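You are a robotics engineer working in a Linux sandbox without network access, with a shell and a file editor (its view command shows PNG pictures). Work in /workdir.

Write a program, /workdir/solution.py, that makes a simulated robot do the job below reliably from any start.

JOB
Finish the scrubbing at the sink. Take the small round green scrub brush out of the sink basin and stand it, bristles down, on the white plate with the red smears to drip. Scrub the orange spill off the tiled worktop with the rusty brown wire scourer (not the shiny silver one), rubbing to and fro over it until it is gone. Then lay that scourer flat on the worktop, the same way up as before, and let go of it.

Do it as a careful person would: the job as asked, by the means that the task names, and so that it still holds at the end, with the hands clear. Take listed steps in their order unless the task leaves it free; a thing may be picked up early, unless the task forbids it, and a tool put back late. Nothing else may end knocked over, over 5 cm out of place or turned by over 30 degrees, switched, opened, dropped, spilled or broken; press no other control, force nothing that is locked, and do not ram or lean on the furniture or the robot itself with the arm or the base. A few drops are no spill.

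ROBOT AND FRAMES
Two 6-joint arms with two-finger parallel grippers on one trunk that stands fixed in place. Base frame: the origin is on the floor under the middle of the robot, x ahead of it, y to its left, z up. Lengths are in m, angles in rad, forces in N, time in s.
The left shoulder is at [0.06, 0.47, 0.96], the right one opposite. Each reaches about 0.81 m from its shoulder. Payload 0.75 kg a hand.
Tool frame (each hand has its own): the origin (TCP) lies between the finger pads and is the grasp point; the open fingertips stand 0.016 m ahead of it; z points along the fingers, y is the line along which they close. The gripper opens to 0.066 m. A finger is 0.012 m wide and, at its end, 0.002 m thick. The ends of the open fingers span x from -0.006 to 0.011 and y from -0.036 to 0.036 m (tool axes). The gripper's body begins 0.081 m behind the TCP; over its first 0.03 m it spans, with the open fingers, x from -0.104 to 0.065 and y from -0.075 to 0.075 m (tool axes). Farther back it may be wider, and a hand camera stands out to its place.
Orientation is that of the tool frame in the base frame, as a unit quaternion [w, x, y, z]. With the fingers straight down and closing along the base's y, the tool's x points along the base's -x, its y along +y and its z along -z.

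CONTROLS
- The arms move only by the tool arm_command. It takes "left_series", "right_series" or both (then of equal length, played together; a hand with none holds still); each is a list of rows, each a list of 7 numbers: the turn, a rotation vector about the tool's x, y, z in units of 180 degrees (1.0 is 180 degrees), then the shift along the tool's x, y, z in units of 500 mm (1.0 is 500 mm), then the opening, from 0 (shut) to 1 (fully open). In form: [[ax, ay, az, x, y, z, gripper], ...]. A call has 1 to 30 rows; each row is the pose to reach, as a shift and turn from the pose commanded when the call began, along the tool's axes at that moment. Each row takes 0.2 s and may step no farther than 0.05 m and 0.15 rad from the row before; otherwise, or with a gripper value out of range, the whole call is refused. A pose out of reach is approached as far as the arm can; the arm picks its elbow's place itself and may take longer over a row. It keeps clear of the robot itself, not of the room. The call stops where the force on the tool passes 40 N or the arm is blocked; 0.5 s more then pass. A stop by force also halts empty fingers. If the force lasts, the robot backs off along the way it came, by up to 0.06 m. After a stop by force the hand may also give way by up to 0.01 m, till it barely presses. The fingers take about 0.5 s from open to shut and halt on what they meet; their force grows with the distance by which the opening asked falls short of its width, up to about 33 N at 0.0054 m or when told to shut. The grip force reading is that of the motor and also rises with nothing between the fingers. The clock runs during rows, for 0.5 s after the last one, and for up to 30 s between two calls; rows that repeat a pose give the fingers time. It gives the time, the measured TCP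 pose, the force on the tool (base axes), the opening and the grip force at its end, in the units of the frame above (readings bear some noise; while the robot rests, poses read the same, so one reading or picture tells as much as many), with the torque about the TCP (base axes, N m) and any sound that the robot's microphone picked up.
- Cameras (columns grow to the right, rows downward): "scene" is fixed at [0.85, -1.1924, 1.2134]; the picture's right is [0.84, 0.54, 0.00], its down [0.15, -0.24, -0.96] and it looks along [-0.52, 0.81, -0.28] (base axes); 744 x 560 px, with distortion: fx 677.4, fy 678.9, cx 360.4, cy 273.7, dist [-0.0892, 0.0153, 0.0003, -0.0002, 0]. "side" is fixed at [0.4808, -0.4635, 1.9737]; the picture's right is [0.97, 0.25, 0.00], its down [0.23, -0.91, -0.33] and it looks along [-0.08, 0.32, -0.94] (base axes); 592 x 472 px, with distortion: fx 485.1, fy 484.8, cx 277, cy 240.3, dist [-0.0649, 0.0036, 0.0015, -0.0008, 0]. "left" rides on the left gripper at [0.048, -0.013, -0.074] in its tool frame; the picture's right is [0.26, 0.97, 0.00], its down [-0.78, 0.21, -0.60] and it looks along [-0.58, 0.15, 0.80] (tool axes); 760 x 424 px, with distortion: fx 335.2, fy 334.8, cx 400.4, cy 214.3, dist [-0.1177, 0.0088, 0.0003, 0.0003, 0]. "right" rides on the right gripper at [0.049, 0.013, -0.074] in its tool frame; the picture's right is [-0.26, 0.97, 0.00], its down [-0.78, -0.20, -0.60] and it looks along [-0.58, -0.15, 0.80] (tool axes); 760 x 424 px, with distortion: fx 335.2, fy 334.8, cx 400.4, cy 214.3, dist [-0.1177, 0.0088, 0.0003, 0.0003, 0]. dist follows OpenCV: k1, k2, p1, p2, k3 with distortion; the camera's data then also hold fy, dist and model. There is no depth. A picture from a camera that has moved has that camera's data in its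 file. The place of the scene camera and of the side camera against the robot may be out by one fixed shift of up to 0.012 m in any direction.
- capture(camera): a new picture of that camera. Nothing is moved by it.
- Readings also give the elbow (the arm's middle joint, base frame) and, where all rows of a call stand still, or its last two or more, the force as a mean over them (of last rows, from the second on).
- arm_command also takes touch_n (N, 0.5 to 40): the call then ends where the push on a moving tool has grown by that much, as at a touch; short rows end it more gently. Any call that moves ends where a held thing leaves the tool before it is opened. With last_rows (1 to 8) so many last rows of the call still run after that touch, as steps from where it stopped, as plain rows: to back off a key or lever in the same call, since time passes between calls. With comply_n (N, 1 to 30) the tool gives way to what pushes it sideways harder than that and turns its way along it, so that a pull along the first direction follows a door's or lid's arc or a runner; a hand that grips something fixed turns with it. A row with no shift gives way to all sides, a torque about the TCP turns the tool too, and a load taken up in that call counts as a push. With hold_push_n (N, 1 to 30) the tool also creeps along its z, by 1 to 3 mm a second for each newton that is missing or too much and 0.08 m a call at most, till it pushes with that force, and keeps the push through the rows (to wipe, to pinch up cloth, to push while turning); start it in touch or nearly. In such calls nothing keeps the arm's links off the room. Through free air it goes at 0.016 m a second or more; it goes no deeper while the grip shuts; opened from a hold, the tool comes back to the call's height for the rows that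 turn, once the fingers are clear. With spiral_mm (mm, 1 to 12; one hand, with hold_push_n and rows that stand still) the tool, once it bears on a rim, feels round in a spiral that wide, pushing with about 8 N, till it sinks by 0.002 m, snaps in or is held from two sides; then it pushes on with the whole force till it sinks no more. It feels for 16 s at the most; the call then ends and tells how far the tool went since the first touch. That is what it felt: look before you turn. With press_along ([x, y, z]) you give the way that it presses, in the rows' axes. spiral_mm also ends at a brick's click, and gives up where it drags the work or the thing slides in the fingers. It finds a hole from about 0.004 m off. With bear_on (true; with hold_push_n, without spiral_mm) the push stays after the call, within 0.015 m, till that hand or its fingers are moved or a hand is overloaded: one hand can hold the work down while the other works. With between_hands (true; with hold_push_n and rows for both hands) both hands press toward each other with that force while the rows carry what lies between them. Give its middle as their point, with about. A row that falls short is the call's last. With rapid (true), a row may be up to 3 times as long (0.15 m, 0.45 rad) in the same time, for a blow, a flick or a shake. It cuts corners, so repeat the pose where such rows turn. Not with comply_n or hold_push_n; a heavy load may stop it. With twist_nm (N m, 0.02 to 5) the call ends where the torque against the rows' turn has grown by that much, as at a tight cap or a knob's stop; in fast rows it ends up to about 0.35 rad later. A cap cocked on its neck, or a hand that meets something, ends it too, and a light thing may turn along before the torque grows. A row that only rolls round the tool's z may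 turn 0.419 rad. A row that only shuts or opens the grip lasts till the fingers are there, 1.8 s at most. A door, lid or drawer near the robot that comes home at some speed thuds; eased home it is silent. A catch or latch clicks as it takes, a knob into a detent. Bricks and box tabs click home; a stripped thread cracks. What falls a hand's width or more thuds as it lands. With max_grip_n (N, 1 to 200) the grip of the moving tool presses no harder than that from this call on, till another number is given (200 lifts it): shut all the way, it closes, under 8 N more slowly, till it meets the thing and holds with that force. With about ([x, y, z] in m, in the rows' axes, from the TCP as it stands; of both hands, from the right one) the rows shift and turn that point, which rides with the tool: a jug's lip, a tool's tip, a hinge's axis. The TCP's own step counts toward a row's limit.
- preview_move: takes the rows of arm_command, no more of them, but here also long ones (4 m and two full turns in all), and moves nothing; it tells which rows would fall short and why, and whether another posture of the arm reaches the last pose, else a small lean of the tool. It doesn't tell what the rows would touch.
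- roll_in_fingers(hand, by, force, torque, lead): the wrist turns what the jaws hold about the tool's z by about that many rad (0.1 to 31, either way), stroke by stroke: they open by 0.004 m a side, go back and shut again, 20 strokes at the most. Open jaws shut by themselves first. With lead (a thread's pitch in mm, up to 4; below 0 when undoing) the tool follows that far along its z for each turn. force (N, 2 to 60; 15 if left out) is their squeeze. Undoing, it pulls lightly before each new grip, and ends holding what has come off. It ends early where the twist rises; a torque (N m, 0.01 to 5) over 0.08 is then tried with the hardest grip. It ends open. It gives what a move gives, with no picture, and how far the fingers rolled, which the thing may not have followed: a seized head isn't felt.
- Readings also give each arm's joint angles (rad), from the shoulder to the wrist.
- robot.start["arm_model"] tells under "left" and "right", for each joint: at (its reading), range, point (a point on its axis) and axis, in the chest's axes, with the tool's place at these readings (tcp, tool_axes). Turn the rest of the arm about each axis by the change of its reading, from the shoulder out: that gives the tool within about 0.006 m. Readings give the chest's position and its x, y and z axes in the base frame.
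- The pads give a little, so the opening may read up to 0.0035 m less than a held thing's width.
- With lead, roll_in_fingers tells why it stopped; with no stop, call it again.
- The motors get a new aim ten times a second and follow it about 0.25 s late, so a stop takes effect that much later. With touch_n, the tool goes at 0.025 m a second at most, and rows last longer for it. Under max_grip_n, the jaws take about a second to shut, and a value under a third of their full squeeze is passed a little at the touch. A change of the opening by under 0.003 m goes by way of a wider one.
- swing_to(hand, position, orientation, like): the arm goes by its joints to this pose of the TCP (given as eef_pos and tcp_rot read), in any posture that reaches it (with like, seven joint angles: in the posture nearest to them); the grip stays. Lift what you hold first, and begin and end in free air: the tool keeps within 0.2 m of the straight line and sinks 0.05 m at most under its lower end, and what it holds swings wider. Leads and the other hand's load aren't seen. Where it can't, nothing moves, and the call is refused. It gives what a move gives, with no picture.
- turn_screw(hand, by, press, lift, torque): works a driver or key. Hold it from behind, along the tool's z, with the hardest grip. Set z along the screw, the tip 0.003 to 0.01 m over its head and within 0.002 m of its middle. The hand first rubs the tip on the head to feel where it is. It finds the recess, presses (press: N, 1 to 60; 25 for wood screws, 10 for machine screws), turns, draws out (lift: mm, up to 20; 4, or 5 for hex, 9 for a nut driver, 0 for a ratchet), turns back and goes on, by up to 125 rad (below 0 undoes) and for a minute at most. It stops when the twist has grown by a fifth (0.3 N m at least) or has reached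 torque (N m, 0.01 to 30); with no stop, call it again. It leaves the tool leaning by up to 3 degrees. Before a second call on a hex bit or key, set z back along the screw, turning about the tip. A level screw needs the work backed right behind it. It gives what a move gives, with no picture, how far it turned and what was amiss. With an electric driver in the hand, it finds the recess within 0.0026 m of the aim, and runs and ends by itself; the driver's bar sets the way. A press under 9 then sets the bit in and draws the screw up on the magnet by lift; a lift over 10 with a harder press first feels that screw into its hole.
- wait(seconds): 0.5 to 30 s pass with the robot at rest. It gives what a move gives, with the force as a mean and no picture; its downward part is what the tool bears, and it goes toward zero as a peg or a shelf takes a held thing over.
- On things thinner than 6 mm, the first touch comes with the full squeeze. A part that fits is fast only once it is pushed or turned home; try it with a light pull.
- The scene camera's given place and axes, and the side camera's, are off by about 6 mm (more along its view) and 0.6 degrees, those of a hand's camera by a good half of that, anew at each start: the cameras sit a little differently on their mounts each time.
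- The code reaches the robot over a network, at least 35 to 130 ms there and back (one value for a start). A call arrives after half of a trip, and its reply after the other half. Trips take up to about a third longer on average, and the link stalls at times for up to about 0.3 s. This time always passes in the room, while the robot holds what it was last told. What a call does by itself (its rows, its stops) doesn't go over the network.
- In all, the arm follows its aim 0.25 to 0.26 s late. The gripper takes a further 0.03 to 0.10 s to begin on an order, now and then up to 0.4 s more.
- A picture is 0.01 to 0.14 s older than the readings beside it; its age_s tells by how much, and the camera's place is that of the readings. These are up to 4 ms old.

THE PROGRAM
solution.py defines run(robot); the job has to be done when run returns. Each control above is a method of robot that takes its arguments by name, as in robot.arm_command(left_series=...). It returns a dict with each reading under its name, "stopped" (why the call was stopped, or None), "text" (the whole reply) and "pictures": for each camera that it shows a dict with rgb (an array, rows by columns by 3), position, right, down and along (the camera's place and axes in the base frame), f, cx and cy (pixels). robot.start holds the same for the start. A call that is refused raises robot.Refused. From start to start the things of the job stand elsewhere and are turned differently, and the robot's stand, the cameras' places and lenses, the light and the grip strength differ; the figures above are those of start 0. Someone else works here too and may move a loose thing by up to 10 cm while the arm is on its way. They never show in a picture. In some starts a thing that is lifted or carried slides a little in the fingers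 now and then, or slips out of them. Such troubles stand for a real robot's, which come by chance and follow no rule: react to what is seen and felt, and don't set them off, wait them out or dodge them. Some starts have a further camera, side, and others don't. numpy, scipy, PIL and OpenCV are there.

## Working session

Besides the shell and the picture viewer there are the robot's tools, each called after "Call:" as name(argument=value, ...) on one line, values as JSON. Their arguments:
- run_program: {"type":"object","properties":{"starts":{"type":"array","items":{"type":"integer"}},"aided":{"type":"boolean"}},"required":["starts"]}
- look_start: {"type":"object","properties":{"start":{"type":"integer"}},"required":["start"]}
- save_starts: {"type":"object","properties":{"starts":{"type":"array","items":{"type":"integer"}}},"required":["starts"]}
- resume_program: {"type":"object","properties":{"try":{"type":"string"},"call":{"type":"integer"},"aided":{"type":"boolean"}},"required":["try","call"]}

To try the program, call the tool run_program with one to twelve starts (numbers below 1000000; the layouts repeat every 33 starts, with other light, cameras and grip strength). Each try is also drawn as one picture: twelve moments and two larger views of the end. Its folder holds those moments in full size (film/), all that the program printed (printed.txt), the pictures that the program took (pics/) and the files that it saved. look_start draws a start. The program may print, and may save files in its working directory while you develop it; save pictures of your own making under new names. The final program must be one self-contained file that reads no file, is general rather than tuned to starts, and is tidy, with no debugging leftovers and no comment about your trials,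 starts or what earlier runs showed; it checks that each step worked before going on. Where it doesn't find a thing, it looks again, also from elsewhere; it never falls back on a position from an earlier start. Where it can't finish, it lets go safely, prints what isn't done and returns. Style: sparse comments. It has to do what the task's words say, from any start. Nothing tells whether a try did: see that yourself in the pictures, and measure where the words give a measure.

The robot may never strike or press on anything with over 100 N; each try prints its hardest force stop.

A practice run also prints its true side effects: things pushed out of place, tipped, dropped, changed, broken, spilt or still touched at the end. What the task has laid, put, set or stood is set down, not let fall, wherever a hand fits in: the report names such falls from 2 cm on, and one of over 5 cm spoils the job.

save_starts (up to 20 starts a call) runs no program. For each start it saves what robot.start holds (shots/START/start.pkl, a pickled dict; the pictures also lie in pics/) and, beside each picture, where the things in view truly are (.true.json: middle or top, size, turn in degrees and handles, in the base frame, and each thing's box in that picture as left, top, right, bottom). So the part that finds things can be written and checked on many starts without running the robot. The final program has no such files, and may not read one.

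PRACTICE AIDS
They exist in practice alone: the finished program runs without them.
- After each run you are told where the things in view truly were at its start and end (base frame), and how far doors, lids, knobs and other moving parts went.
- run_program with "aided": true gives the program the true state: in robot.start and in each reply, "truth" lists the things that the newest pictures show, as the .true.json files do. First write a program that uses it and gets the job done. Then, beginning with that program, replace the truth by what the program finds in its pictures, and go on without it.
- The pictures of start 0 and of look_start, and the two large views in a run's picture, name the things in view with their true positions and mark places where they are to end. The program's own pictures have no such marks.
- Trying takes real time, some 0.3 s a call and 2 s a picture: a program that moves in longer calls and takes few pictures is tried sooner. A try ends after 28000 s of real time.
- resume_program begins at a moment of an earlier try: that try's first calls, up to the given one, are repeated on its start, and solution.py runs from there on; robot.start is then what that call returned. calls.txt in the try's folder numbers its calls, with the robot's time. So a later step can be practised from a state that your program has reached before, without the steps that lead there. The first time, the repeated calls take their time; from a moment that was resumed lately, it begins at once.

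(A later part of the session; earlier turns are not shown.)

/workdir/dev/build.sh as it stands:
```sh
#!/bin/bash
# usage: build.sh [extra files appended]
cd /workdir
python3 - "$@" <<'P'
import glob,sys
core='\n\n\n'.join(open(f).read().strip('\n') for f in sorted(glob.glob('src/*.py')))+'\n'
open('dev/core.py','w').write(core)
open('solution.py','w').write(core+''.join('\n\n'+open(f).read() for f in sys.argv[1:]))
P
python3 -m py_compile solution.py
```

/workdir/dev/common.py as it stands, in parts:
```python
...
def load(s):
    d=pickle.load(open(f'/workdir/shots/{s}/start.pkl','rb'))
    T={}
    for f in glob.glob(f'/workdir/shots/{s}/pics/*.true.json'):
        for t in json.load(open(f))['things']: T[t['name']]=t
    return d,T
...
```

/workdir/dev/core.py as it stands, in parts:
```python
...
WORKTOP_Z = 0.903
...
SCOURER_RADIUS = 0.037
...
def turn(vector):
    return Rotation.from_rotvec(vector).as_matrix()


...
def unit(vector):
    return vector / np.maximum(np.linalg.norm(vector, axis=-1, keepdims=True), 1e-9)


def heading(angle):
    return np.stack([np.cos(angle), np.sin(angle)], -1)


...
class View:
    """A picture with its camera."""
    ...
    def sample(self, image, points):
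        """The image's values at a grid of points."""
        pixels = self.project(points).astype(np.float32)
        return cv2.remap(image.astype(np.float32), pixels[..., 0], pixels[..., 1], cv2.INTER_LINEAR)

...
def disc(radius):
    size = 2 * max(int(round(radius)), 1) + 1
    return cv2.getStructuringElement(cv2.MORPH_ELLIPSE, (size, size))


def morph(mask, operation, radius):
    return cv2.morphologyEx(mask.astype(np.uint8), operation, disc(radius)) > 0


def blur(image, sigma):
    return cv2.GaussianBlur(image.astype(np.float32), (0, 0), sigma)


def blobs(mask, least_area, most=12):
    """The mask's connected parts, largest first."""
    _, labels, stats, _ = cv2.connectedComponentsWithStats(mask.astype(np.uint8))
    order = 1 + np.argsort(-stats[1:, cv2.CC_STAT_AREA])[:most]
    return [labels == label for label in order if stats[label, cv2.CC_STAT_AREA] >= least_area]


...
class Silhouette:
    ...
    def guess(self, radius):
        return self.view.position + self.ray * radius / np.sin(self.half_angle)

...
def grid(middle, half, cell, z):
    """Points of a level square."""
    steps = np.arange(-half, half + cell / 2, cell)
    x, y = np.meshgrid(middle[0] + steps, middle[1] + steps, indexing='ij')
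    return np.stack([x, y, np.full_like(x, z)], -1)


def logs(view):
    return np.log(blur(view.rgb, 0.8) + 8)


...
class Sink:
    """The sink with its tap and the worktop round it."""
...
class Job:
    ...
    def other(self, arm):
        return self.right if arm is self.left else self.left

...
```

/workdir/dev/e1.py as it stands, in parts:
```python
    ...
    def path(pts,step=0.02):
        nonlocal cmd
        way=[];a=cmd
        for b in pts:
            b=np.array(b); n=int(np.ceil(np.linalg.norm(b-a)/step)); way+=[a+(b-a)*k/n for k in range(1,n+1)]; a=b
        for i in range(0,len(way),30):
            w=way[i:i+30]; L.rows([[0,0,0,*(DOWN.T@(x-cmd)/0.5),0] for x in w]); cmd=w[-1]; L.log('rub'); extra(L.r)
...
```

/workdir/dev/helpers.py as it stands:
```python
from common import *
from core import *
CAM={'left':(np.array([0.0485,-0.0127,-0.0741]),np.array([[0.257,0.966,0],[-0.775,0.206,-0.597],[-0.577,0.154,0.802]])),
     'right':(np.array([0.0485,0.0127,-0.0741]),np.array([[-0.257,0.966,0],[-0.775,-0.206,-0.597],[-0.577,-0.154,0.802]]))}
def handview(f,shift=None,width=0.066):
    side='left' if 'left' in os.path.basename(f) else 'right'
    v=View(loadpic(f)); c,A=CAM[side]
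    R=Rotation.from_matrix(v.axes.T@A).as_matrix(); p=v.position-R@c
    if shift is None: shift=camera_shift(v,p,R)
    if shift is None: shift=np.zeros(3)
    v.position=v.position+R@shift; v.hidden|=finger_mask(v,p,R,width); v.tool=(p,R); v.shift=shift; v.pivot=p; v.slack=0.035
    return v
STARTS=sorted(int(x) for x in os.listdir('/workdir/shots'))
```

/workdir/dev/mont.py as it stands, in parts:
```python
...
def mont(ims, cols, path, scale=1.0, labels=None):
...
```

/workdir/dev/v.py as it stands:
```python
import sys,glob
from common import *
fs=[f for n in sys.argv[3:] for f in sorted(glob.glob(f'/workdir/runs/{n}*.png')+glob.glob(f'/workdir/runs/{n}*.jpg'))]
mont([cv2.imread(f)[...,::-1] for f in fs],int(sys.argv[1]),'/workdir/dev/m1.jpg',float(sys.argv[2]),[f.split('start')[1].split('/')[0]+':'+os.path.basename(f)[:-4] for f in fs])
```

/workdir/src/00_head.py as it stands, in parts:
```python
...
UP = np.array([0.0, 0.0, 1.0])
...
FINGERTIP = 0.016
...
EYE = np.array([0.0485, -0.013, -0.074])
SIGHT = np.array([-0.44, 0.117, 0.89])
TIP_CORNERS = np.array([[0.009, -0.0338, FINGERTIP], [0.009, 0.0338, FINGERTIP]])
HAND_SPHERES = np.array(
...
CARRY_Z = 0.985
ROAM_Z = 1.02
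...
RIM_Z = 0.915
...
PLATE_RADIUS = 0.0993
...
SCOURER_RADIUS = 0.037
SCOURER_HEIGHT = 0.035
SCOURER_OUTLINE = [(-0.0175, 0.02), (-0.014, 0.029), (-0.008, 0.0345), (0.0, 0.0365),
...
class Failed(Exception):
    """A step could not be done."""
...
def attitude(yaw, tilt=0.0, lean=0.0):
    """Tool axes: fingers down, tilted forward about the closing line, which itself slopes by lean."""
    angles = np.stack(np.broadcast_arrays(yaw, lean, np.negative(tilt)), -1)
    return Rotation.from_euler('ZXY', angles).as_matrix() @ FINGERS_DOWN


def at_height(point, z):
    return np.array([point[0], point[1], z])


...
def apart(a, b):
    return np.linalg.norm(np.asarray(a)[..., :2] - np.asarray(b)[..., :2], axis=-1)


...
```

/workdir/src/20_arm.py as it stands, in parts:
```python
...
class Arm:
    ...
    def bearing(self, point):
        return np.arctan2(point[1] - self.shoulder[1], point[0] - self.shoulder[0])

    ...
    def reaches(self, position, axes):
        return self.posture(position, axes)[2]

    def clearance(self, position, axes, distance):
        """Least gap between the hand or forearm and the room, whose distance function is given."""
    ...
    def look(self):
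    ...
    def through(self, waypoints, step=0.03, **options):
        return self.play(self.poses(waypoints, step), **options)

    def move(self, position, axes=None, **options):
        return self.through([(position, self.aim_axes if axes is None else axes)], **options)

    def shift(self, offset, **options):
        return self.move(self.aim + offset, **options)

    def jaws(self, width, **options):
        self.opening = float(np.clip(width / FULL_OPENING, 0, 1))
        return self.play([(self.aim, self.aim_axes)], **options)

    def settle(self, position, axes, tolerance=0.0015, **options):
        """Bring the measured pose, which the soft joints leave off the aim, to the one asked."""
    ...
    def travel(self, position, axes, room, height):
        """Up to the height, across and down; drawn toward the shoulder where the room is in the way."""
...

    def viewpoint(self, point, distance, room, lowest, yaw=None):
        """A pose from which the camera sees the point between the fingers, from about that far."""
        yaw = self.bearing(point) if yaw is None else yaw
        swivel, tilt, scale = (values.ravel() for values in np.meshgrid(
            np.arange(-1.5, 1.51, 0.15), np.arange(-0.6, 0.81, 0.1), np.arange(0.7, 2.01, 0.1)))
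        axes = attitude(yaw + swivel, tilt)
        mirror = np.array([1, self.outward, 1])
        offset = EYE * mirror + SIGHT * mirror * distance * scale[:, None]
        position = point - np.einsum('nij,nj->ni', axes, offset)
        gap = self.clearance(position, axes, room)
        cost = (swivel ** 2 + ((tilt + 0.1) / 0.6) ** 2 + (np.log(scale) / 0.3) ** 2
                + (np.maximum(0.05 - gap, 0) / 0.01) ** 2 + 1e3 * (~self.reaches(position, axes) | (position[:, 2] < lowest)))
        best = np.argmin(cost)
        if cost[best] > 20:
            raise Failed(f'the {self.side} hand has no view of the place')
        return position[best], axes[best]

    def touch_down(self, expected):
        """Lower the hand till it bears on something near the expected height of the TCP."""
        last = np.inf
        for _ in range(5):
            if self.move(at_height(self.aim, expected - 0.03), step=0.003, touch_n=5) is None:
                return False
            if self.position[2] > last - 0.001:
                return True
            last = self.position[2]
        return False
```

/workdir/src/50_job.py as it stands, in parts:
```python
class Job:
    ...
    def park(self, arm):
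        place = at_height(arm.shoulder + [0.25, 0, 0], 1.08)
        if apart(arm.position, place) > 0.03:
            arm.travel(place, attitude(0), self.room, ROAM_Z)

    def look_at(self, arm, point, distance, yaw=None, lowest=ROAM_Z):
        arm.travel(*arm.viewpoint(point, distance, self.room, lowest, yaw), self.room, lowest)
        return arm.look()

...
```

View /workdir/dev/m1.jpg

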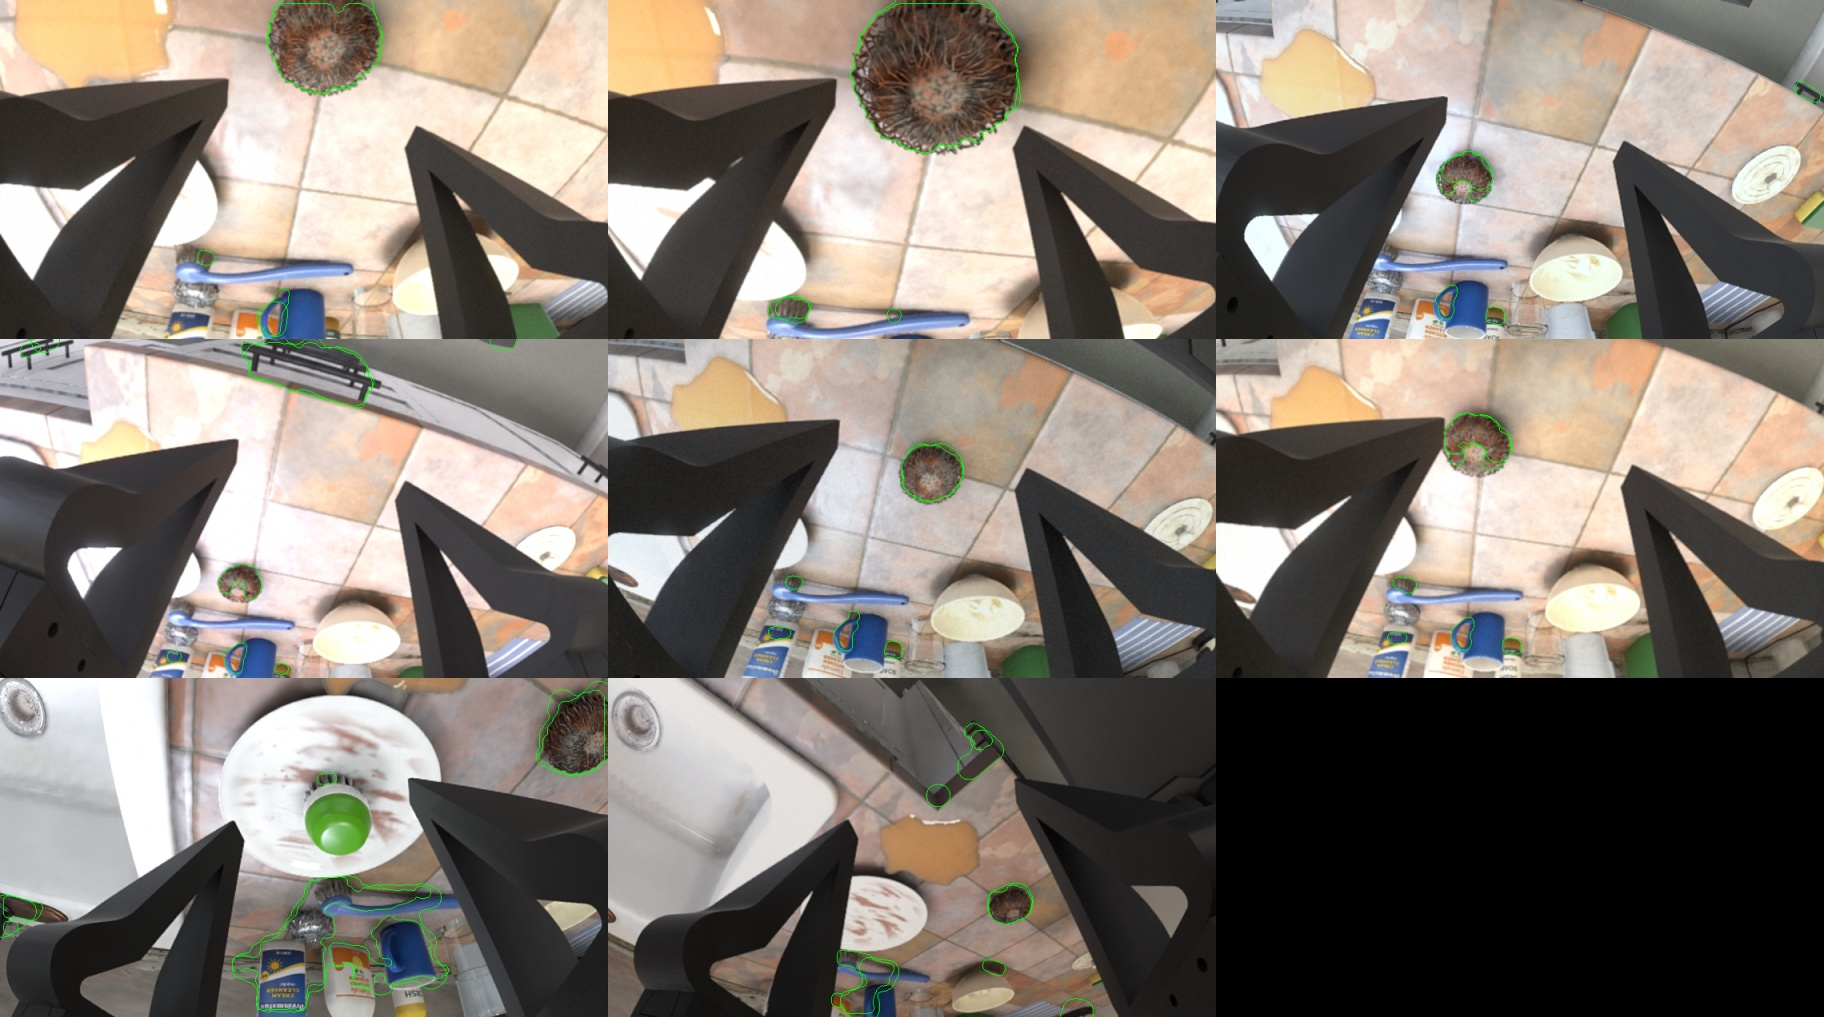

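```bash
cd /workdir && cat > src/32_scourer.py <<'P'
def ring_mean(values, weights, inner, outer):
    """Weighted mean over a ring round each cell, and the share of the ring that has weight."""
    steps = np.arange(-int(outer), int(outer) + 1)
    radius = np.hypot(*np.meshgrid(steps, steps))
    kernel = ((radius >= inner) & (radius <= outer)).astype(np.float32)
    total, share = (cv2.filter2D(np.float32(image), -1, kernel / kernel.sum(), borderType=cv2.BORDER_CONSTANT)
                    for image in (values * weights, weights))
    return total / np.maximum(share, 0.05), share


def scourer_scores(view, guess, reach):
    cell = 0.003
    points = grid(guess, reach + 0.05, cell, SCOURER_Z)
    shade = np.log(view.rgb.mean(-1) + 25)
    grain = np.clip(blur(np.abs(blur(shade, 0.7) - blur(shade, 2.2)), 2) / 0.025 - 0.5, 0, 1)
    colour = logs(view)
    clear = ~morph(view.hidden, cv2.MORPH_DILATE, 4)
    seen = view.sample(clear, points) > 0.99
    layers = [view.sample(image, points) for image in (shade, grain, colour[..., 0] - colour[..., 2], colour[..., 0] - colour[..., 1])]
    (dark, share), (wiry, _), (warm, _), (red, _) = (ring_mean(layer, seen, 0.012 / cell, 0.033 / cell) for layer in layers)
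    (light, around), (rough, _) = (ring_mean(layer, seen, 0.046 / cell, 0.06 / cell) for layer in layers[:2])
    return points, np.stack([light - dark, wiry, rough, warm, red, share, around], -1)
P
sed -i '/^SCOURER_OUTLINE/,+1d; s/^SCOURER_HEIGHT = 0.035/SCOURER_Z = WORKTOP_Z + 0.0175/' src/00_head.py
dev/build.sh dev/dbg.py
cat > dev/tsc1.py <<'P'
from helpers import *
np.set_printoptions(suppress=True,linewidth=200)
R={'left':[],'side':[]};S={'left':[],'side':[]};O={'left':[],'side':[]}
for s in STARTS:
    d,T=load(s); sc=T['worn rusty scourer']['centre']; P=np.array(T['side plate']['centre'][:2])
    for c,v in [('left',handview(f'shots/{s}/pics/000_left.png')),('side',View(d['pictures']['side']))]+[('left',handview(f)) for f in glob.glob(f'runs/00[37]_start{s}/pics/00[1-9]_left.png')]:
        pts,F=scourer_scores(v,P+[-0.05,0.15],0.35)
        ok=(F[...,5]>0.6)&(F[...,6]>0.35)
        sco=np.clip(F[...,0],0,0.6)/0.6*np.clip(F[...,1]-F[...,2],0,1)*ok
        for tgt,L in((sc,R),(P+[0.23,0.05],S)):
            m=apart(pts,tgt)<0.045; i=np.unravel_index(np.argmax(sco*m),sco.shape)
            if (F[...,5][m]>0.85).mean()>0.6 and (sco*m).max()>0: L[c].append(np.r_[s,sco[i],F[i]])
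        m=(apart(pts,sc)>0.09)&(F[...,3]>0.12)&(F[...,4]>0.08); i=np.unravel_index(np.argmax(sco*m),sco.shape); O[c].append(np.r_[s,sco[i],F[i],pts[i][:2]-P])
for c in R:
    for n,L in(('rusty',R),('silver',S),('other',O)):
        A=np.array(L[c]); print(c,n,len(A)); print(np.percentile(A[:,1:7],[0,10,50,90,100],axis=0).round(2))
    A=np.array(O[c]); print(A[np.argsort(-A[:,1])[:4]].round(2)); A=np.array(R[c]); print(A[np.argsort(A[:,1])[:3]].round(2))
P
python3 dev/tsc1.py
```

```text
left rusty 45
[[0.42 0.39 0.76 0.01 0.22 0.17]
 [0.58 0.51 0.86 0.04 0.29 0.19]
 [0.77 0.59 0.94 0.12 0.36 0.23]
 [0.88 0.61 0.99 0.24 0.45 0.27]
 [0.93 0.71 0.99 0.43 0.5  0.31]]
left silver 58
[[ 0.01  0.06  0.83  0.39 -0.4  -0.16]
 [ 0.08  0.11  0.97  0.46 -0.25 -0.06]
 [ 0.12  0.16  1.    0.55  0.01  0.02]
 [ 0.17  0.29  1.    0.65  0.09  0.07]
 [ 0.25  0.43  1.    0.83  0.68  0.33]]
left other 66
[[0.05 0.1  0.42 0.1  0.12 0.08]
 [0.16 0.27 0.53 0.18 0.13 0.08]
 [0.26 0.41 0.73 0.29 0.21 0.11]
 [0.36 0.48 0.88 0.46 0.35 0.19]
 [0.42 0.51 0.96 0.5  0.44 0.23]]
[[33.    0.42  0.43  0.96  0.36  0.15  0.1   1.    1.    0.16  0.06]
 [44.    0.39  0.51  0.74  0.28  0.35  0.17  1.    0.72 -0.03  0.34]
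 [40.    0.39  0.44  0.89  0.36  0.16  0.1   1.    1.    0.13  0.08]
 [46.    0.37  0.4   0.82  0.26  0.42  0.23  0.68  0.57 -0.02  0.29]]
[[15.    0.42  0.49  0.93  0.43  0.22  0.17  1.    1.  ]
 [24.    0.48  0.39  0.98  0.24  0.5   0.3   1.    0.85]
 [51.    0.52  0.59  0.76  0.24  0.4   0.26  1.    1.  ]]
side rusty 60
[[0.08 0.15 0.69 0.14 0.1  0.06]
 [0.32 0.36 0.88 0.2  0.26 0.16]
 [0.46 0.46 0.96 0.36 0.33 0.21]
 [0.62 0.55 0.99 0.47 0.43 0.26]
 [0.76 0.57 1.   0.75 0.48 0.29]]
side silver 41
[[ 0.02  0.02  0.73  0.21 -0.1  -0.05]
 [ 0.04  0.04  0.84  0.29 -0.03 -0.01]
 [ 0.07  0.09  0.96  0.42  0.04  0.04]
 [ 0.13  0.15  0.99  0.53  0.13  0.08]
 [ 0.21  0.22  1.    0.61  0.2   0.12]]
side other 60
[[0.12 0.19 0.65 0.2  0.12 0.08]
 [0.16 0.21 0.74 0.33 0.13 0.08]
 [0.19 0.26 0.89 0.43 0.22 0.11]
 [0.24 0.36 0.98 0.58 0.39 0.18]
 [0.52 0.61 1.   0.62 0.54 0.24]]
[[23.    0.52  0.61  1.    0.48  0.13  0.08  1.    1.   -0.15  0.3 ]
 [16.    0.29  0.32  0.95  0.41  0.13  0.08  1.    1.   -0.23  0.31]
 [47.    0.27  0.28  0.78  0.2   0.17  0.12  0.63  0.56  0.29 -0.12]
 [31.    0.25  0.36  0.8   0.39  0.54  0.24  0.63  0.55  0.13  0.35]]
[[30.    0.08  0.15  0.69  0.39  0.16  0.09  1.    1.  ]
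 [53.    0.12  0.3   0.99  0.75  0.1   0.06  1.    1.  ]
 [52.    0.21  0.27  0.85  0.38  0.34  0.19  1.    1.  ]]
```

```bash
cd /workdir && python3 - <<'P'
s=open('src/32_scourer.py').read()
a=s.index("def scourer_scores")
s=s[:a]+'''def find_scourer(view, guess, reach):
    """The middle of the dark, wiry, rust-coloured disc near the guess, or None."""
    cell = 0.003
    points = grid(guess, reach + 0.05, cell, SCOURER_Z)
    colour, shade = logs(view), np.log(view.rgb.mean(-1) + 25)
    grain = np.clip(blur(np.abs(blur(shade, 0.7) - blur(shade, 2.2)), 2) / 0.025 - 0.5, 0, 1)
    clear = ~morph(view.hidden, cv2.MORPH_DILATE, 4)
    seen = view.sample(clear, points) > 0.99
    layers = [view.sample(image, points) for image in (shade, grain, colour[..., 0] - colour[..., 2])]
    (dark, share), (wiry, _), (rust, _) = (ring_mean(layer, seen, 0.012 / cell, 0.033 / cell) for layer in layers)
    (light, around), (rough, _) = (ring_mean(layer, seen, 0.046 / cell, 0.06 / cell) for layer in layers[:2])
    score = (np.clip((light - dark) / 0.45, 0, 1.3) * (wiry - 0.7 * rough) * np.clip((rust - 0.08) / 0.14, 0, 1)
             * (share > 0.6) * (around > 0.3))
    best = np.unravel_index(np.argmax(score), score.shape)
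    if score[best] < 0.45:
        return None
    wire = np.minimum(grain, np.clip((light[best] - blur(shade, 1.5)) / 0.3, 0, 1))
    return centre_scourer(view, np.where(clear, wire, np.nan), points[best])


def centre_scourer(view, wire, middle):
    """Refine its middle from where the wire ends along each spoke."""
    spokes, radii = heading(np.linspace(0, 2 * np.pi, 60, endpoint=False)), np.arange(0.026, 0.056, 0.0005)
    for _ in range(2):
        profile = view.sample(wire + 1, middle + np.c_[spokes, np.zeros(60)][:, None] * radii[:, None]) - 1
        blind = ~(profile >= 0)
        ends = np.cumsum(np.where(blind, 0, profile - 0.5), axis=1).argmax(1)
        usable = ~(blind & (radii < radii[ends, None] + 0.003)).any(1)
        if usable.sum() < 25:
            break
        slant = (middle - view.position)[:2] / (view.position - middle)[2]
        expected = np.hypot(SCOURER_RADIUS, 0.02 * (spokes @ slant))
        fit = least_squares(lambda s: np.r_[(expected + s[2] + spokes @ s[:2] - radii[ends])[usable], s[2]],
                            np.zeros(3), loss='cauchy', f_scale=0.0015)
        middle = middle + [fit.x[0], fit.x[1], 0]
    return middle
'''
open('src/32_scourer.py','w').write(s)
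s=open('src/10_view.py').read()
s+='''
    def align(self, apparent, true):
        """Turn the camera so that what it shows at one place comes to lie at the other."""
        self.axes = self.axes @ turn(np.cross(unit(apparent - self.position), unit(true - self.position))).T
'''
open('src/10_view.py','w').write(s)
P
cat > src/33_spill.py <<'P'
def yellow_map(view, points):
    """How yellow the worktop is at a grid of points, and where that was seen."""
    colour = logs(view)
    yellow = view.sample(colour[..., 1] - colour[..., 2], points)
    red = view.sample(colour[..., 0] - colour[..., 1], points)
    seen = view.sample(~morph(view.hidden, cv2.MORPH_DILATE, 4), points) > 0.99
    return np.where(seen, np.minimum(blur(yellow, 0.7), 3 * red), 0), seen
P
dev/build.sh dev/dbg.py
cat > dev/tsp.py <<'P'
from helpers import *
ims=[]
L=[(s,f'shots/{s}/pics/000_left.png') for s in STARTS]+[(32,'runs/007_start32/pics/004_right.png'),(15,'runs/007_start15/pics/005_right.png'),(9,'runs/009_start9/pics/005_right.png')]
for s,f in L[::-1]:
    d,T=load(s); P=np.array(T['side plate']['centre'][:2]); v=handview(f)
    pts=grid(P+[-0.165,0],0.15,0.002,WORKTOP_Z); Y,seen=yellow_map(v,pts)
    if seen[apart(pts,P+[-0.165,0])<0.07].mean()<0.9: continue
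    rgb=v.sample(v.rgb,pts).astype(np.uint8)
    hm=cv2.applyColorMap(np.clip(Y/0.8*255,0,255).astype(np.uint8),cv2.COLORMAP_JET)[...,::-1]
    ims.append(np.ascontiguousarray(np.hstack([rgb[::-1,::-1],hm[::-1,::-1]])))
mont(ims[:20],4,'dev/m1.jpg',1.3)
for f in ['runs/003_start9/pics/003_left.png','runs/003_start9/pics/007_left.png','runs/004_start9/pics/004_left.png','runs/009_start9/pics/005_right.png']+glob.glob('runs/007*/pics/002_left.png'):
    s=int(f.split('start')[1].split('/')[0]); d,T=load(s); sc=np.array(T['worn rusty scourer']['centre']); v=handview(f)
    x=find_scourer(v,sc,0.3); print(f,None if x is None else ((x-sc)*1000).round(1),round(np.linalg.norm(v.position-sc),2))
P
python3 dev/tsp.py
```

```text
runs/003_start9/pics/003_left.png [-11.1  -2.3   0.5] 0.2
runs/003_start9/pics/007_left.png [-4.4  0.5  0.5] 0.13
runs/004_start9/pics/004_left.png [-3.6  1.4  0.5] 0.12
runs/009_start9/pics/005_right.png [ 24.  -23.4   0.5] 0.47
runs/007_start1/pics/002_left.png [-11.1 -12.9   0.5] 0.37
runs/007_start9/pics/002_left.png [-17.2  -1.    0.5] 0.3
runs/007_start15/pics/002_left.png [-7.4  2.2  0.5] 0.47
runs/007_start32/pics/002_left.png [-13.1   6.5   0.5] 0.31
```

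View /workdir/dev/m1.jpg

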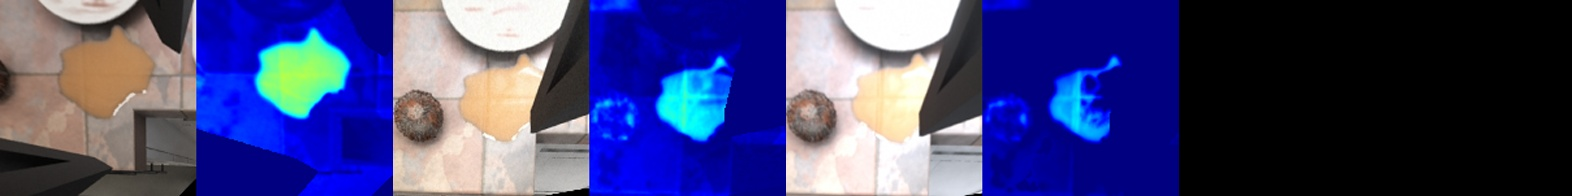

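```bash
cd /workdir && cat >> src/33_spill.py <<'P'


class Spill:
    """The broadest patch of orange on the worktop round a guess."""

    CELL = 0.002

    def __init__(self, view, guess, reach):
        self.points = grid(guess, reach, self.CELL, WORKTOP_Z)
        yellow, seen = yellow_map(view, self.points)
        body = cv2.erode(cv2.medianBlur(yellow, 5), disc(0.018 / self.CELL), borderValue=0)
        peak = np.unravel_index(np.argmax(body), body.shape)
        distance = apart(self.points, self.points[peak])
        self.tiles = np.median(np.r_[0, yellow[seen & (distance > 0.09) & (distance < 0.16)]])
        self.contrast = np.median(yellow[distance < 0.018]) - self.tiles
        wet = morph(yellow > self.tiles + 0.5 * self.contrast, cv2.MORPH_OPEN, 1)
        self.wet = next((blob for blob in blobs(wet, 1) if blob[peak]), distance < 0.018)
        self.cells = self.points[self.wet][:, :2]
        self.middle = self.cells.mean(0)
        self.whole = seen[morph(self.wet, cv2.MORPH_DILATE, 4)].all()
P
python3 - <<'P'
s=open('src/20_arm.py').read()
a=s.index("    def viewpoint"); b=s.index("    def touch_down")
s=s[:a]+'''    def viewpoint(self, point, distance, room, lowest, slant):
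        """A pose from which the camera sees the point between the fingers, slant off their line."""
        swivel, tilt, scale = (values.ravel() for values in np.meshgrid(
            np.arange(-1.5, 1.51, 0.15), np.arange(-0.6, 0.81, 0.1), np.arange(0.7, 2.01, 0.1)))
        axes = attitude(self.bearing(point) + swivel, tilt)
        eye = EYE * [1, self.outward, 1]
        sight = axes @ np.r_[-np.sin(slant) * unit(eye[:2]), np.cos(slant)]
        position = point - sight * distance * scale[:, None] - axes @ eye
        gap = self.clearance(position, axes, room)
        over_rim = point - sight * max(RIM_Z - point[2], 0) / -np.minimum(sight[:, 2:], -0.1)
        if point[2] < WORKTOP_Z - 0.05:
            gap = np.minimum(gap, room(over_rim) + 0.01)
        cost = (swivel ** 2 + ((tilt + 0.1) / 0.6) ** 2 + (np.log(scale) / 0.3) ** 2
                + (np.maximum(0.05 - gap, 0) / 0.01) ** 2)
        cost[~self.reaches(position, axes) | (position[:, 2] < lowest)] = np.inf
        best = np.argmin(cost)
        if cost[best] > 20:
            raise Failed(f'the {self.side} hand has no view of the place')
        return position[best], axes[best]

'''+s[b:]
open('src/20_arm.py','w').write(s)
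s=open('src/00_head.py').read()
s=s.replace("SIGHT = np.array([-0.44, 0.117, 0.89])\n","")
open('src/00_head.py','w').write(s)
s=open('src/50_job.py').read()
s=s.replace("distance, yaw=None, lowest=ROAM_Z):","distance, lowest=ROAM_Z):").replace("self.room, lowest, yaw)","self.room, lowest, 0.47)")
s+='''
    def watch(self, arm, place):
        """Take up a view of the place that leaves room for the other hand."""
        def room(points):
            return np.minimum(self.room(points), apart(points, place) - 0.11)

        arm.travel(*arm.viewpoint(at_height(place, WORKTOP_Z), 0.42, room, 1.08, 0.72), self.room, ROAM_Z)

    def feel_worktop(self, arm, scourer, axes, toward):
        spots = scourer[:2] + 0.085 * heading(np.linspace(0, 2 * np.pi, 16, endpoint=False))
        spot = min(spots[apart(spots, self.plate) > PLATE_RADIUS + 0.06], key=lambda spot: apart(spot, toward))
        tip = axes @ [0.004, 0, FINGERTIP]
        arm.travel(at_height(spot, WORKTOP_Z + 0.025) - tip, axes, self.room, ROAM_Z)
        if not arm.touch_down(WORKTOP_Z - tip[2]):
            raise Failed('the worktop was not felt')
        return arm.position[2] + tip[2] - WORKTOP_Z

    def pick_scourer(self, arm, scourer, axes, toward):
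        rise = UP * self.feel_worktop(arm, scourer, axes, toward)
        tip = axes @ [0.004, 0, FINGERTIP]
        arm.travel(scourer + rise - tip - 0.05 * axes[:, 2], axes, self.room, CARRY_Z)
        for back in (0.028, 0.028, -DEPTH):
            view = arm.look()
            view.position -= rise
            scourer = find_scourer(view, scourer, 0.12)
            if scourer is None:
                raise Failed('the scourer is no longer where it was')
            arm.settle(scourer + rise - tip - back * axes[:, 2], axes)
        arm.look()
        for width in (0.05, 0.04, 0.03, 0.02):
            if width > SQUEEZE:
                arm.jaws(width)
        arm.jaws(SQUEEZE)
        arm.look()
        return arm.position[2]
'''
open('src/50_job.py','w').write(s)
P
cat > dev/e3.py <<'P'
def _run(robot):
    global DEPTH, SQUEEZE
    T={t['name']:np.array(t['centre']) for t in robot.start['truth'] if 'centre' in t}
    job=Job(robot); P=T['side plate'][:2]; job.plate=P; job.sink=Sink(P+[-0.16,-0.145]); S=P+[-0.165,-0.005]
    first=abs(T['worn rusty scourer'][0]-0.382)<0.002
    DEPTH,SQUEEZE=(0.009,0.0) if first else (0.009,0.018)
    arm,w=job.left,job.right
    job.park(arm); job.watch(w,S); w.look()
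    sc=find_scourer(job.look_at(arm,T['worn rusty scourer'],0.25),T['worn rusty scourer'],0.2)
    z=job.pick_scourer(arm,sc,attitude(arm.bearing(sc),0.25),S+[0,0.11])
    axes=attitude(arm.bearing(S),0.25)
    arm.travel(at_height(S,z+0.04),axes,job.room,z+0.045); arm.look(); w.look()
    arm.move(at_height(S,z-0.02),step=0.003,touch_n=5); w.look()
    u=axes[:,1]; v=np.cross(u,UP); c=arm.aim
    arm.through([(c+u*k,axes) for k in (0.02,-0.04,0.03,-0.06,0)],step=0.02); arm.look(); w.look()
    arm.through([(c-0.04*v+u*k,axes) for k in (0,0.03,-0.04,0.05,-0.05,0)],step=0.02); arm.look(); w.look()
    arm.through([(c+0.04*v+u*k,axes) for k in (0,-0.04,0.0,-0.05,0)],step=0.02,hold_push_n=3); arm.look(); w.look()
    arm.shift(UP*0.04); arm.move(at_height(S+[0.03,0.13],z+0.04)); arm.look(); w.look()
    arm.move(at_height(arm.aim,z-0.02),step=0.003,touch_n=5)
    arm.jaws(0.03); arm.jaws(0.066); arm.shift(-axes[:,2]*0.07); arm.look()
P
dev/build.sh dev/dbg.py dev/e3.py; python3 - <<'P'
import sys; sys.path.insert(0,'/workdir/dev')
from common import *
for s in range(33):
    d,T=load(s); P=np.array(T['side plate']['centre'][:2]); sc=np.array(T['worn rusty scourer']['centre'][:2])-P
    print(s,P,sc.round(2),'pl %.3f bowl %.3f'%(np.linalg.norm(sc),np.linalg.norm(sc-[0.05,0.38])),end=' | ' if s%2==0 else '\n')
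P
```

```text
0 [ 0.55 -0.08] [-0.15  0.18] pl 0.236 bowl 0.276 | 1 [0.55 0.12] [-0.07  0.18] pl 0.197 bowl 0.233
2 [ 0.55 -0.08] [-0.18  0.28] pl 0.331 bowl 0.248 | 3 [ 0.55 -0.08] [-0.1   0.24] pl 0.259 bowl 0.206
4 [0.55 0.22] [-0.12  0.18] pl 0.215 bowl 0.265 | 5 [0.6  0.17] [-0.2   0.12] pl 0.232 bowl 0.355
6 [ 0.55 -0.08] [-0.15  0.25] pl 0.295 bowl 0.240 | 7 [ 0.55 -0.08] [-0.11  0.2 ] pl 0.230 bowl 0.243
8 [0.55 0.12] [-0.23  0.16] pl 0.273 bowl 0.355 | 9 [0.55 0.12] [-0.17  0.18] pl 0.243 bowl 0.299
10 [0.55 0.17] [-0.1   0.24] pl 0.265 bowl 0.205 | 11 [ 0.55 -0.08] [-0.2   0.28] pl 0.338 bowl 0.266
12 [0.55 0.12] [-0.09  0.25] pl 0.270 bowl 0.192 | 13 [ 0.55 -0.08] [-0.18  0.12] pl 0.219 bowl 0.347
14 [0.55 0.12] [-0.16  0.12] pl 0.196 bowl 0.337 | 15 [0.6  0.17] [0.01 0.16] pl 0.166 bowl 0.218
16 [0.55 0.17] [-0.21  0.17] pl 0.266 bowl 0.335 | 17 [0.55 0.12] [-0.12  0.25] pl 0.276 bowl 0.215
18 [ 0.55 -0.08] [-0.06  0.21] pl 0.216 bowl 0.208 | 19 [ 0.55 -0.08] [-0.25  0.2 ] pl 0.320 bowl 0.350
20 [0.55 0.12] [-0.24  0.11] pl 0.261 bowl 0.392 | 21 [ 0.55 -0.08] [-0.26  0.11] pl 0.281 bowl 0.414
22 [0.55 0.12] [-0.1   0.21] pl 0.229 bowl 0.230 | 23 [0.6  0.17] [-0.22  0.11] pl 0.252 bowl 0.381
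24 [0.55 0.12] [-0.21  0.23] pl 0.312 bowl 0.297 | 25 [0.55 0.17] [-0.18  0.13] pl 0.227 bowl 0.339
26 [0.55 0.22] [-0.26  0.12] pl 0.283 bowl 0.402 | 27 [0.55 0.22] [-0.22  0.13] pl 0.257 bowl 0.367
28 [ 0.55 -0.08] [-0.11  0.24] pl 0.264 bowl 0.210 | 29 [ 0.55 -0.08] [-0.16  0.23] pl 0.276 bowl 0.259
30 [ 0.55 -0.08] [-0.24  0.23] pl 0.328 bowl 0.327 | 31 [ 0.55 -0.08] [-0.18  0.12] pl 0.217 bowl 0.345
32 [ 0.55 -0.08] [-0.16  0.24] pl 0.284 bowl 0.252 | 
```

Call:
run_program(starts=[9,1], aided=true)

```text
start 9: the program ran to its end; ended at 31 s after 28 calls; force stops 0; side effects: none; picture: runs/010_start9/film.png
truly, at the start (base frame, m): palm scrub brush middle [0.501, -0.174, 0.723], turned 27.0 degrees; side plate middle [0.55, 0.12, 0.913], turned -90.0 degrees; worn rusty scourer middle [0.382, 0.295, 0.92], turned 27.0 degrees; cereal bowl middle [0.6, 0.5, 0.937], turned -90.0 degrees; dish brush middle [0.685, 0.275, 0.923], turned -86.0 degrees; top drawer middle [0.552, 0.32, 0.767], slid to 0.0 (shut 0.0, open 0.64); mug middle [0.785, 0.33, 0.95], turned -120.0 degrees; tumbler middle [0.76, 0.46, 0.949], turned -90.0 degrees; steel scourer middle [0.78, 0.17, 0.92], turned -90.0 degrees
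truly, at the end (base frame, m): palm scrub brush middle [0.501, -0.174, 0.723], turned 27.0 degrees; side plate middle [0.55, 0.12, 0.913], turned -90.0 degrees; worn rusty scourer middle [0.38, 0.296, 0.92]; top drawer middle [0.552, 0.32, 0.767], slid to 0.0 (shut 0.0, open 0.64); dish brush middle [0.685, 0.275, 0.923], turned -86.0 degrees; cereal bowl middle [0.6, 0.5, 0.937], turned -90.0 degrees; second drawer middle [0.552, 0.32, 0.614], slid to 0.0 (shut 0.0, open 0.64); steel scourer middle [0.78, 0.17, 0.92], turned -90.0 degrees; mug middle [0.785, 0.33, 0.95], turned -120.0 degrees; tumbler middle [0.76, 0.46, 0.949], turned -90.0 degrees
truly, parts that move: top drawer slides from 0 (shut) to 640 (open) mm: 0 at the start, 0 to 0 on the way, 0 at the end; second drawer slides from 0 (shut) to 640 (open) mm: 0 at the start, 0 to 0 on the way, 0 at the end
Traceback (most recent call last):
  File "solution.py", line 864, in run
    try: _run(_Proxy(robot))
         ~~~~^^^^^^^^^^^^^^^
  File "solution.py", line 881, in _run
    arm.travel(at_height(S,z+0.04),axes,job.room,z+0.045); arm.look(); w.look()
    ~~~~~~~~~~^^^^^^^^^^^^^^^^^^^^^^^^^^^^^^^^^^^^^^^^^^^
  File "solution.py", line 387, in travel
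    raise Failed(f'the {self.side} arm stopped on its way: {why}')
<run_path>.Failed: the left arm stopped on its way: stopped in row 6 (left hand): the held thing left the tool; the commanded pose is now the measured one

real 55 s; failures: []

start 1: the program ran to its end; ended at 30 s after 26 calls; force stops 0; side effects: none; picture: runs/010_start1/film.png
truly, at the start (base frame, m): palm scrub brush middle [0.659, -0.24, 0.723], turned 67.0 degrees; side plate middle [0.55, 0.12, 0.913], turned -90.0 degrees; worn rusty scourer middle [0.476, 0.303, 0.92], turned 50.0 degrees; tiled worktop top [0.62, 0.77, 0.903], turned -90.0 degrees; dish brush middle [0.685, 0.275, 0.923], turned -86.0 degrees; top drawer middle [0.552, 0.32, 0.767], slid to 0.0 (shut 0.0, open 0.64)
truly, at the end (base frame, m): palm scrub brush middle [0.659, -0.24, 0.723], turned 67.0 degrees; side plate middle [0.455, 0.108, 0.913], turned -73.0 degrees; worn rusty scourer middle [0.467, 0.268, 0.92]; tiled worktop top [0.62, 0.77, 0.903], turned -90.0 degrees; top drawer middle [0.552, 0.32, 0.767], slid to 0.0 (shut 0.0, open 0.64); dish brush middle [0.685, 0.275, 0.923], turned -86.0 degrees; cereal bowl middle [0.6, 0.5, 0.937], turned -90.0 degrees; mug middle [0.785, 0.33, 0.95], turned -120.0 degrees; tumbler middle [0.76, 0.46, 0.949], turned -90.0 degrees; steel scourer middle [0.78, 0.17, 0.92], turned -90.0 degrees; second drawer middle [0.552, 0.32, 0.614], slid to 0.0 (shut 0.0, open 0.64); spray bottle middle [0.895, 0.28, 1.038], turned -110.0 degrees; fork middle [0.745, 0.65, 0.914], turned -88.0 degrees; cream cleanser middle [0.89, 0.15, 1.006], turned -80.0 degrees; dish soap bottle middle [0.905, 0.41, 0.996], turned -85.0 degrees
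truly, parts that move: top drawer slides from 0 (shut) to 640 (open) mm: 0 at the start, 0 to 0 on the way, 0 at the end; second drawer slides from 0 (shut) to 640 (open) mm: 0 at the start, 0 to 0 on the way, 0 at the end
Traceback (most recent call last):
  File "solution.py", line 864, in run
    try: _run(_Proxy(robot))
         ~~~~^^^^^^^^^^^^^^^
  File "solution.py", line 881, in _run
    arm.travel(at_height(S,z+0.04),axes,job.room,z+0.045); arm.look(); w.look()
    ~~~~~~~~~~^^^^^^^^^^^^^^^^^^^^^^^^^^^^^^^^^^^^^^^^^^^
  File "solution.py", line 387, in travel
    raise Failed(f'the {self.side} arm stopped on its way: {why}')
<run_path>.Failed: the left arm stopped on its way: stopped in row 4 (left hand): the held thing left the tool; the commanded pose is now the measured one

real 57 s; failures: []
```

```bash
cd /workdir && for s in 9 1; do grep -v "^ *File\|~~\|^    [a-z]" runs/010_start$s/log.txt | sed -n '6,100p' | sed "s/('palm scrub'[^)]*)//" | cut -c1-170; done; python3 dev/v.py 4 0.55 010_start9/pics/0[1-3] 010_start9/pics/00[1-9] 010_start1/pics/00[1-9] 010_start1/pics/0[1-3]
```

```text
>> look_at left [0.382, 0.295, 0.92] 0.25
#4 l n6 t6.7 [0.3312, 0.3054, 1.0759] <y-28 t-5 l-0> lag [-2.9, 2.9, 1.7] F [-10.9, 5.5, -8.4] w 0.0659 0.0  
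#5 pic left  ('worn rusty', [0.382, 0.295, 0.92], 27.0)
   == look_at View
   == find_scourer [0.3692, 0.2966, 0.9205]
>> pick_scourer left [0.3692, 0.2966, 0.9205] <y-29 t14 l0> [0.385, 0.225]
>> feel_worktop left [0.3692, 0.2966, 0.9205] <y-29 t14 l0> [0.385, 0.225]
#6 l n8 t9.0 [0.4023, 0.2158, 0.9534] <y-29 t15 l0> lag [0.6, -2.3, 8.9] F [1.7, 0.1, 5.6] w 0.0659 0.1  
#7 l n19 t12.2 [0.4026, 0.217, 0.9197] <y-29 t15 l0> lag [0.9, -1.1, 30.2] F [-1.8, 1.9, -2.6] w 0.0659 0.0 {'touch_n': 5} stopped in row 13 (left hand): the force on the
#8 l n11 t13.5 [0.4026, 0.2169, 0.9197] <y-29 t15 l0> lag [0.9, -1.2, 30.2] F [3.4, -2.3, 1.6] w 0.0659 0.0 {'touch_n': 5} stopped in row 4 (left hand): the force on the 
   == feel_worktop 0.0002078
#9 l n6 t15.2 [0.3611, 0.3013, 0.9828] <y-29 t14 l-0> lag [2.7, -1.4, -2.8] F [11.1, -7.3, 0.5] w 0.0659 0.0  
#10 pic left  ('worn rusty', [0.382, 0.295, 0.92], 27.0)
   == find_scourer [0.376, 0.2988, 0.9205]
#11 l n2 t16.3 [0.3678, 0.3019, 0.9745] <y-29 t16 l0> lag [0.7, -1.7, 7.3] F [0.3, -0.4, 7.3] w 0.0659 0.0  
#12 l n1 t17.1 [0.37, 0.3027, 0.9644] <y-29 t14 l0> lag [0.8, -1.2, 7.4] F [-3.0, 0.5, 3.5] w 0.0659 0.0  
#13 pic left  ('worn rusty', [0.382, 0.295, 0.92], 27.0)
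   == find_scourer [0.3789, 0.2984, 0.9205]
#14 l n1 t17.9 [0.3704, 0.3031, 0.9611] <y-29 t14 l0> lag [-1.6, 0.1, 4.2] F [-9.3, 4.7, -2.0] w 0.0659 0.0  
#15 l n1 t18.7 [0.3729, 0.3021, 0.9628] <y-29 t14 l-0> lag [-1.6, 0.4, 2.6] F [-11.5, 5.0, -3.3] w 0.0659 0.1  
#16 l n1 t19.4 [0.3741, 0.3021, 0.9631] <y-29 t14 l-0> lag [-0.3, 0.7, 1.4] F [3.5, -1.1, 2.8] w 0.0659 0.0  
#17 pic left  ('worn rusty', [0.382, 0.295, 0.92], 27.0)
   == find_scourer [0.3791, 0.2978, 0.9205]
#18 l n3 t20.7 [0.3841, 0.2963, 0.9356] <y-29 t15 l0> lag [2.9, 0.3, 8.5] F [1.4, 0.2, 9.6] w 0.0659 0.0  
#19 l n1 t21.6 [0.3819, 0.2967, 0.9297] <y-30 t15 l-0> lag [3.8, 0.3, 9.7] F [-2.3, 2.1, 7.7] w 0.0659 0.1  
#20 l n1 t22.3 [0.3817, 0.2965, 0.9288] <y-29 t15 l-0> lag [4.6, 0.0, 10.1] F [1.4, 1.2, 9.6] w 0.0659 0.0  
#21 pic left  ('worn rusty', [0.381, 0.294, 0.919], None)
#22 l n1 t23.4 [0.3814, 0.2964, 0.9286] <y-29 t15 l0> lag [4.3, -0.1, 9.9] F [1.4, 1.5, 10.0] w 0.0486 5.9  
#23 l n1 t24.3 [0.3806, 0.2967, 0.9272] <y-29 t14 l0> lag [3.5, 0.2, 8.5] F [-2.7, 4.0, 7.2] w 0.0416 9.3  
#24 l n1 t26.2 [0.3808, 0.2971, 0.9272] <y-29 t14 l0> lag [3.7, 0.6, 8.5] F [-2.5, 3.6, 7.4] w 0.0321 13.4  
#25 l n1 t27.7 [0.381, 0.2971, 0.9272] <y-29 t15 l0> lag [3.9, 0.6, 8.5] F [-3.5, 3.0, 7.9] w 0.0238 21.2  
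#26 l n1 t29.0 [0.381, 0.2965, 0.9279] <y-29 t15 l0> lag [3.9, 0.0, 9.2] F [3.1, 0.1, 13.2] w 0.0175 32.0  
#27 pic left  ('worn rusty', [0.38, 0.292, 0.918], None)
   == pick_scourer 0.9279
#28 l n10 t30.8 [0.382, 0.247, 0.9704] <y-34 t13 l0> lag [-3.0, 132.0, 2.5] F [12.2, -7.3, 0.1] w 0.0 25.8  stopped in row 6 (left hand): the held thing left the tool; th
Traceback (most recent call last):
<run_path>.Failed: the left arm stopped on its way: stopped in row 6 (left hand): the held thing left the tool; the commanded pose is now the measured one

>> look_at left [0.476, 0.303, 0.92] 0.25
#4 l n7 t7.5 [0.4246, 0.3078, 1.0762] <y-21 t-5 l-0> lag [-2.9, 2.9, 2.0] F [-15.8, 6.7, -11.7] w 0.0659 0.0  
#5 pic left  ('worn rusty', [0.476, 0.303, 0.92], 50.0)
   == look_at View
   == find_scourer [0.4697, 0.2946, 0.9205]
>> pick_scourer left [0.4697, 0.2946, 0.9205] <y-23 t14 l0> [0.385, 0.225]
>> feel_worktop left [0.4697, 0.2946, 0.9205] <y-23 t14 l0> [0.385, 0.225]
#6 l n7 t9.7 [0.411, 0.2356, 0.9519] <y-23 t15 l-0> lag [1.5, 1.0, 7.4] F [2.9, -0.7, 6.7] w 0.0659 0.1  
#7 l n19 t12.8 [0.4096, 0.2352, 0.9227] <y-23 t15 l-0> lag [0.1, 0.6, 33.2] F [-5.5, 3.7, -5.9] w 0.0659 0.1 {'touch_n': 5} stopped in row 12 (left hand): the force on th
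#8 l n12 t13.7 [0.4084, 0.2355, 0.9232] <y-23 t14 l-0> lag [-1.1, 0.9, 33.7] F [-3.9, 2.8, -1.9] w 0.0659 0.2 {'touch_n': 5} stopped in row 2 (left hand): the force on th
   == feel_worktop 0.003708
#9 l n6 t15.6 [0.4547, 0.2993, 0.9865] <y-23 t14 l-0> lag [-3.5, -0.2, -2.6] F [-12.0, 4.6, -5.6] w 0.0659 0.1  
#10 pic left  ('worn rusty', [0.476, 0.303, 0.92], 50.0)
   == find_scourer [0.4725, 0.3011, 0.9205]
#11 l n2 t16.8 [0.466, 0.3043, 0.9723] <y-23 t14 l-0> lag [-3.6, 0.2, 1.8] F [-12.8, 3.3, -1.7] w 0.0659 0.1  
#12 l n1 t17.6 [0.4682, 0.3034, 0.9703] <y-23 t15 l-0> lag [-1.5, -0.3, 4.3] F [-6.3, 1.7, 2.8] w 0.0659 0.1  
#13 l n1 t18.4 [0.4685, 0.3038, 0.9694] <y-23 t15 l-0> lag [0.9, -0.3, 5.9] F [2.1, -1.8, 7.4] w 0.0659 0.1  
#14 pic left  ('worn rusty', [0.476, 0.303, 0.92], 50.0)
   == find_scourer [0.4745, 0.3012, 0.9205]
#15 l n1 t19.4 [0.4676, 0.3044, 0.9675] <y-23 t15 l0> lag [0.5, 0.1, 5.5] F [4.3, 0.0, 7.1] w 0.0659 0.0  
#16 pic left  ('worn rusty', [0.476, 0.303, 0.92], 50.0)
   == find_scourer [0.4746, 0.3013, 0.9205]
#17 l n3 t20.7 [0.4774, 0.3001, 0.9364] <y-23 t15 l-0> lag [1.3, -0.3, 10.0] F [2.7, -0.4, 10.5] w 0.0659 0.1  
#18 l n1 t21.7 [0.4772, 0.3011, 0.9328] <y-23 t15 l1> lag [2.0, 0.3, 10.8] F [2.3, 0.9, 11.5] w 0.0659 0.0  
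#19 pic left  ('worn rusty', [0.476, 0.302, 0.919], None)
#20 l n1 t23.1 [0.4772, 0.3008, 0.9319] <y-23 t15 l0> lag [2.0, -0.0, 9.9] F [-2.1, 1.0, 7.4] w 0.0543 2.8  
#21 l n1 t24.0 [0.477, 0.3006, 0.9319] <y-23 t14 l0> lag [1.8, -0.2, 9.9] F [-0.7, 1.9, 9.2] w 0.0401 9.1  
#22 l n1 t25.1 [0.4773, 0.3005, 0.9319] <y-23 t15 l0> lag [2.1, -0.3, 9.9] F [-5.9, 3.1, 6.6] w 0.031 12.4  
#23 l n1 t27.2 [0.4775, 0.3004, 0.9323] <y-23 t15 l0> lag [2.3, -0.4, 10.3] F [1.1, 0.3, 10.7] w 0.0232 17.5  
#24 l n1 t28.5 [0.4776, 0.3004, 0.9324] <y-23 t15 l0> lag [2.4, -0.4, 10.4] F [3.4, -1.3, 12.6] w 0.0213 19.5  
#25 pic left  ('worn rusty', [0.476, 0.301, 0.918], None)
   == pick_scourer 0.9324
#26 l n10 t30.0 [0.4716, 0.2991, 0.9621] <y-23 t12 l0> lag [86.6, 184.1, -10.3] F [-2.3, 0.6, 3.6] w 0.0182 0.0  stopped in row 4 (left hand): the held thing left the too
Traceback (most recent call last):
<run_path>.Failed: the left arm stopped on its way: stopped in row 4 (left hand): the held thing left the tool; the commanded pose is now the measured one
```

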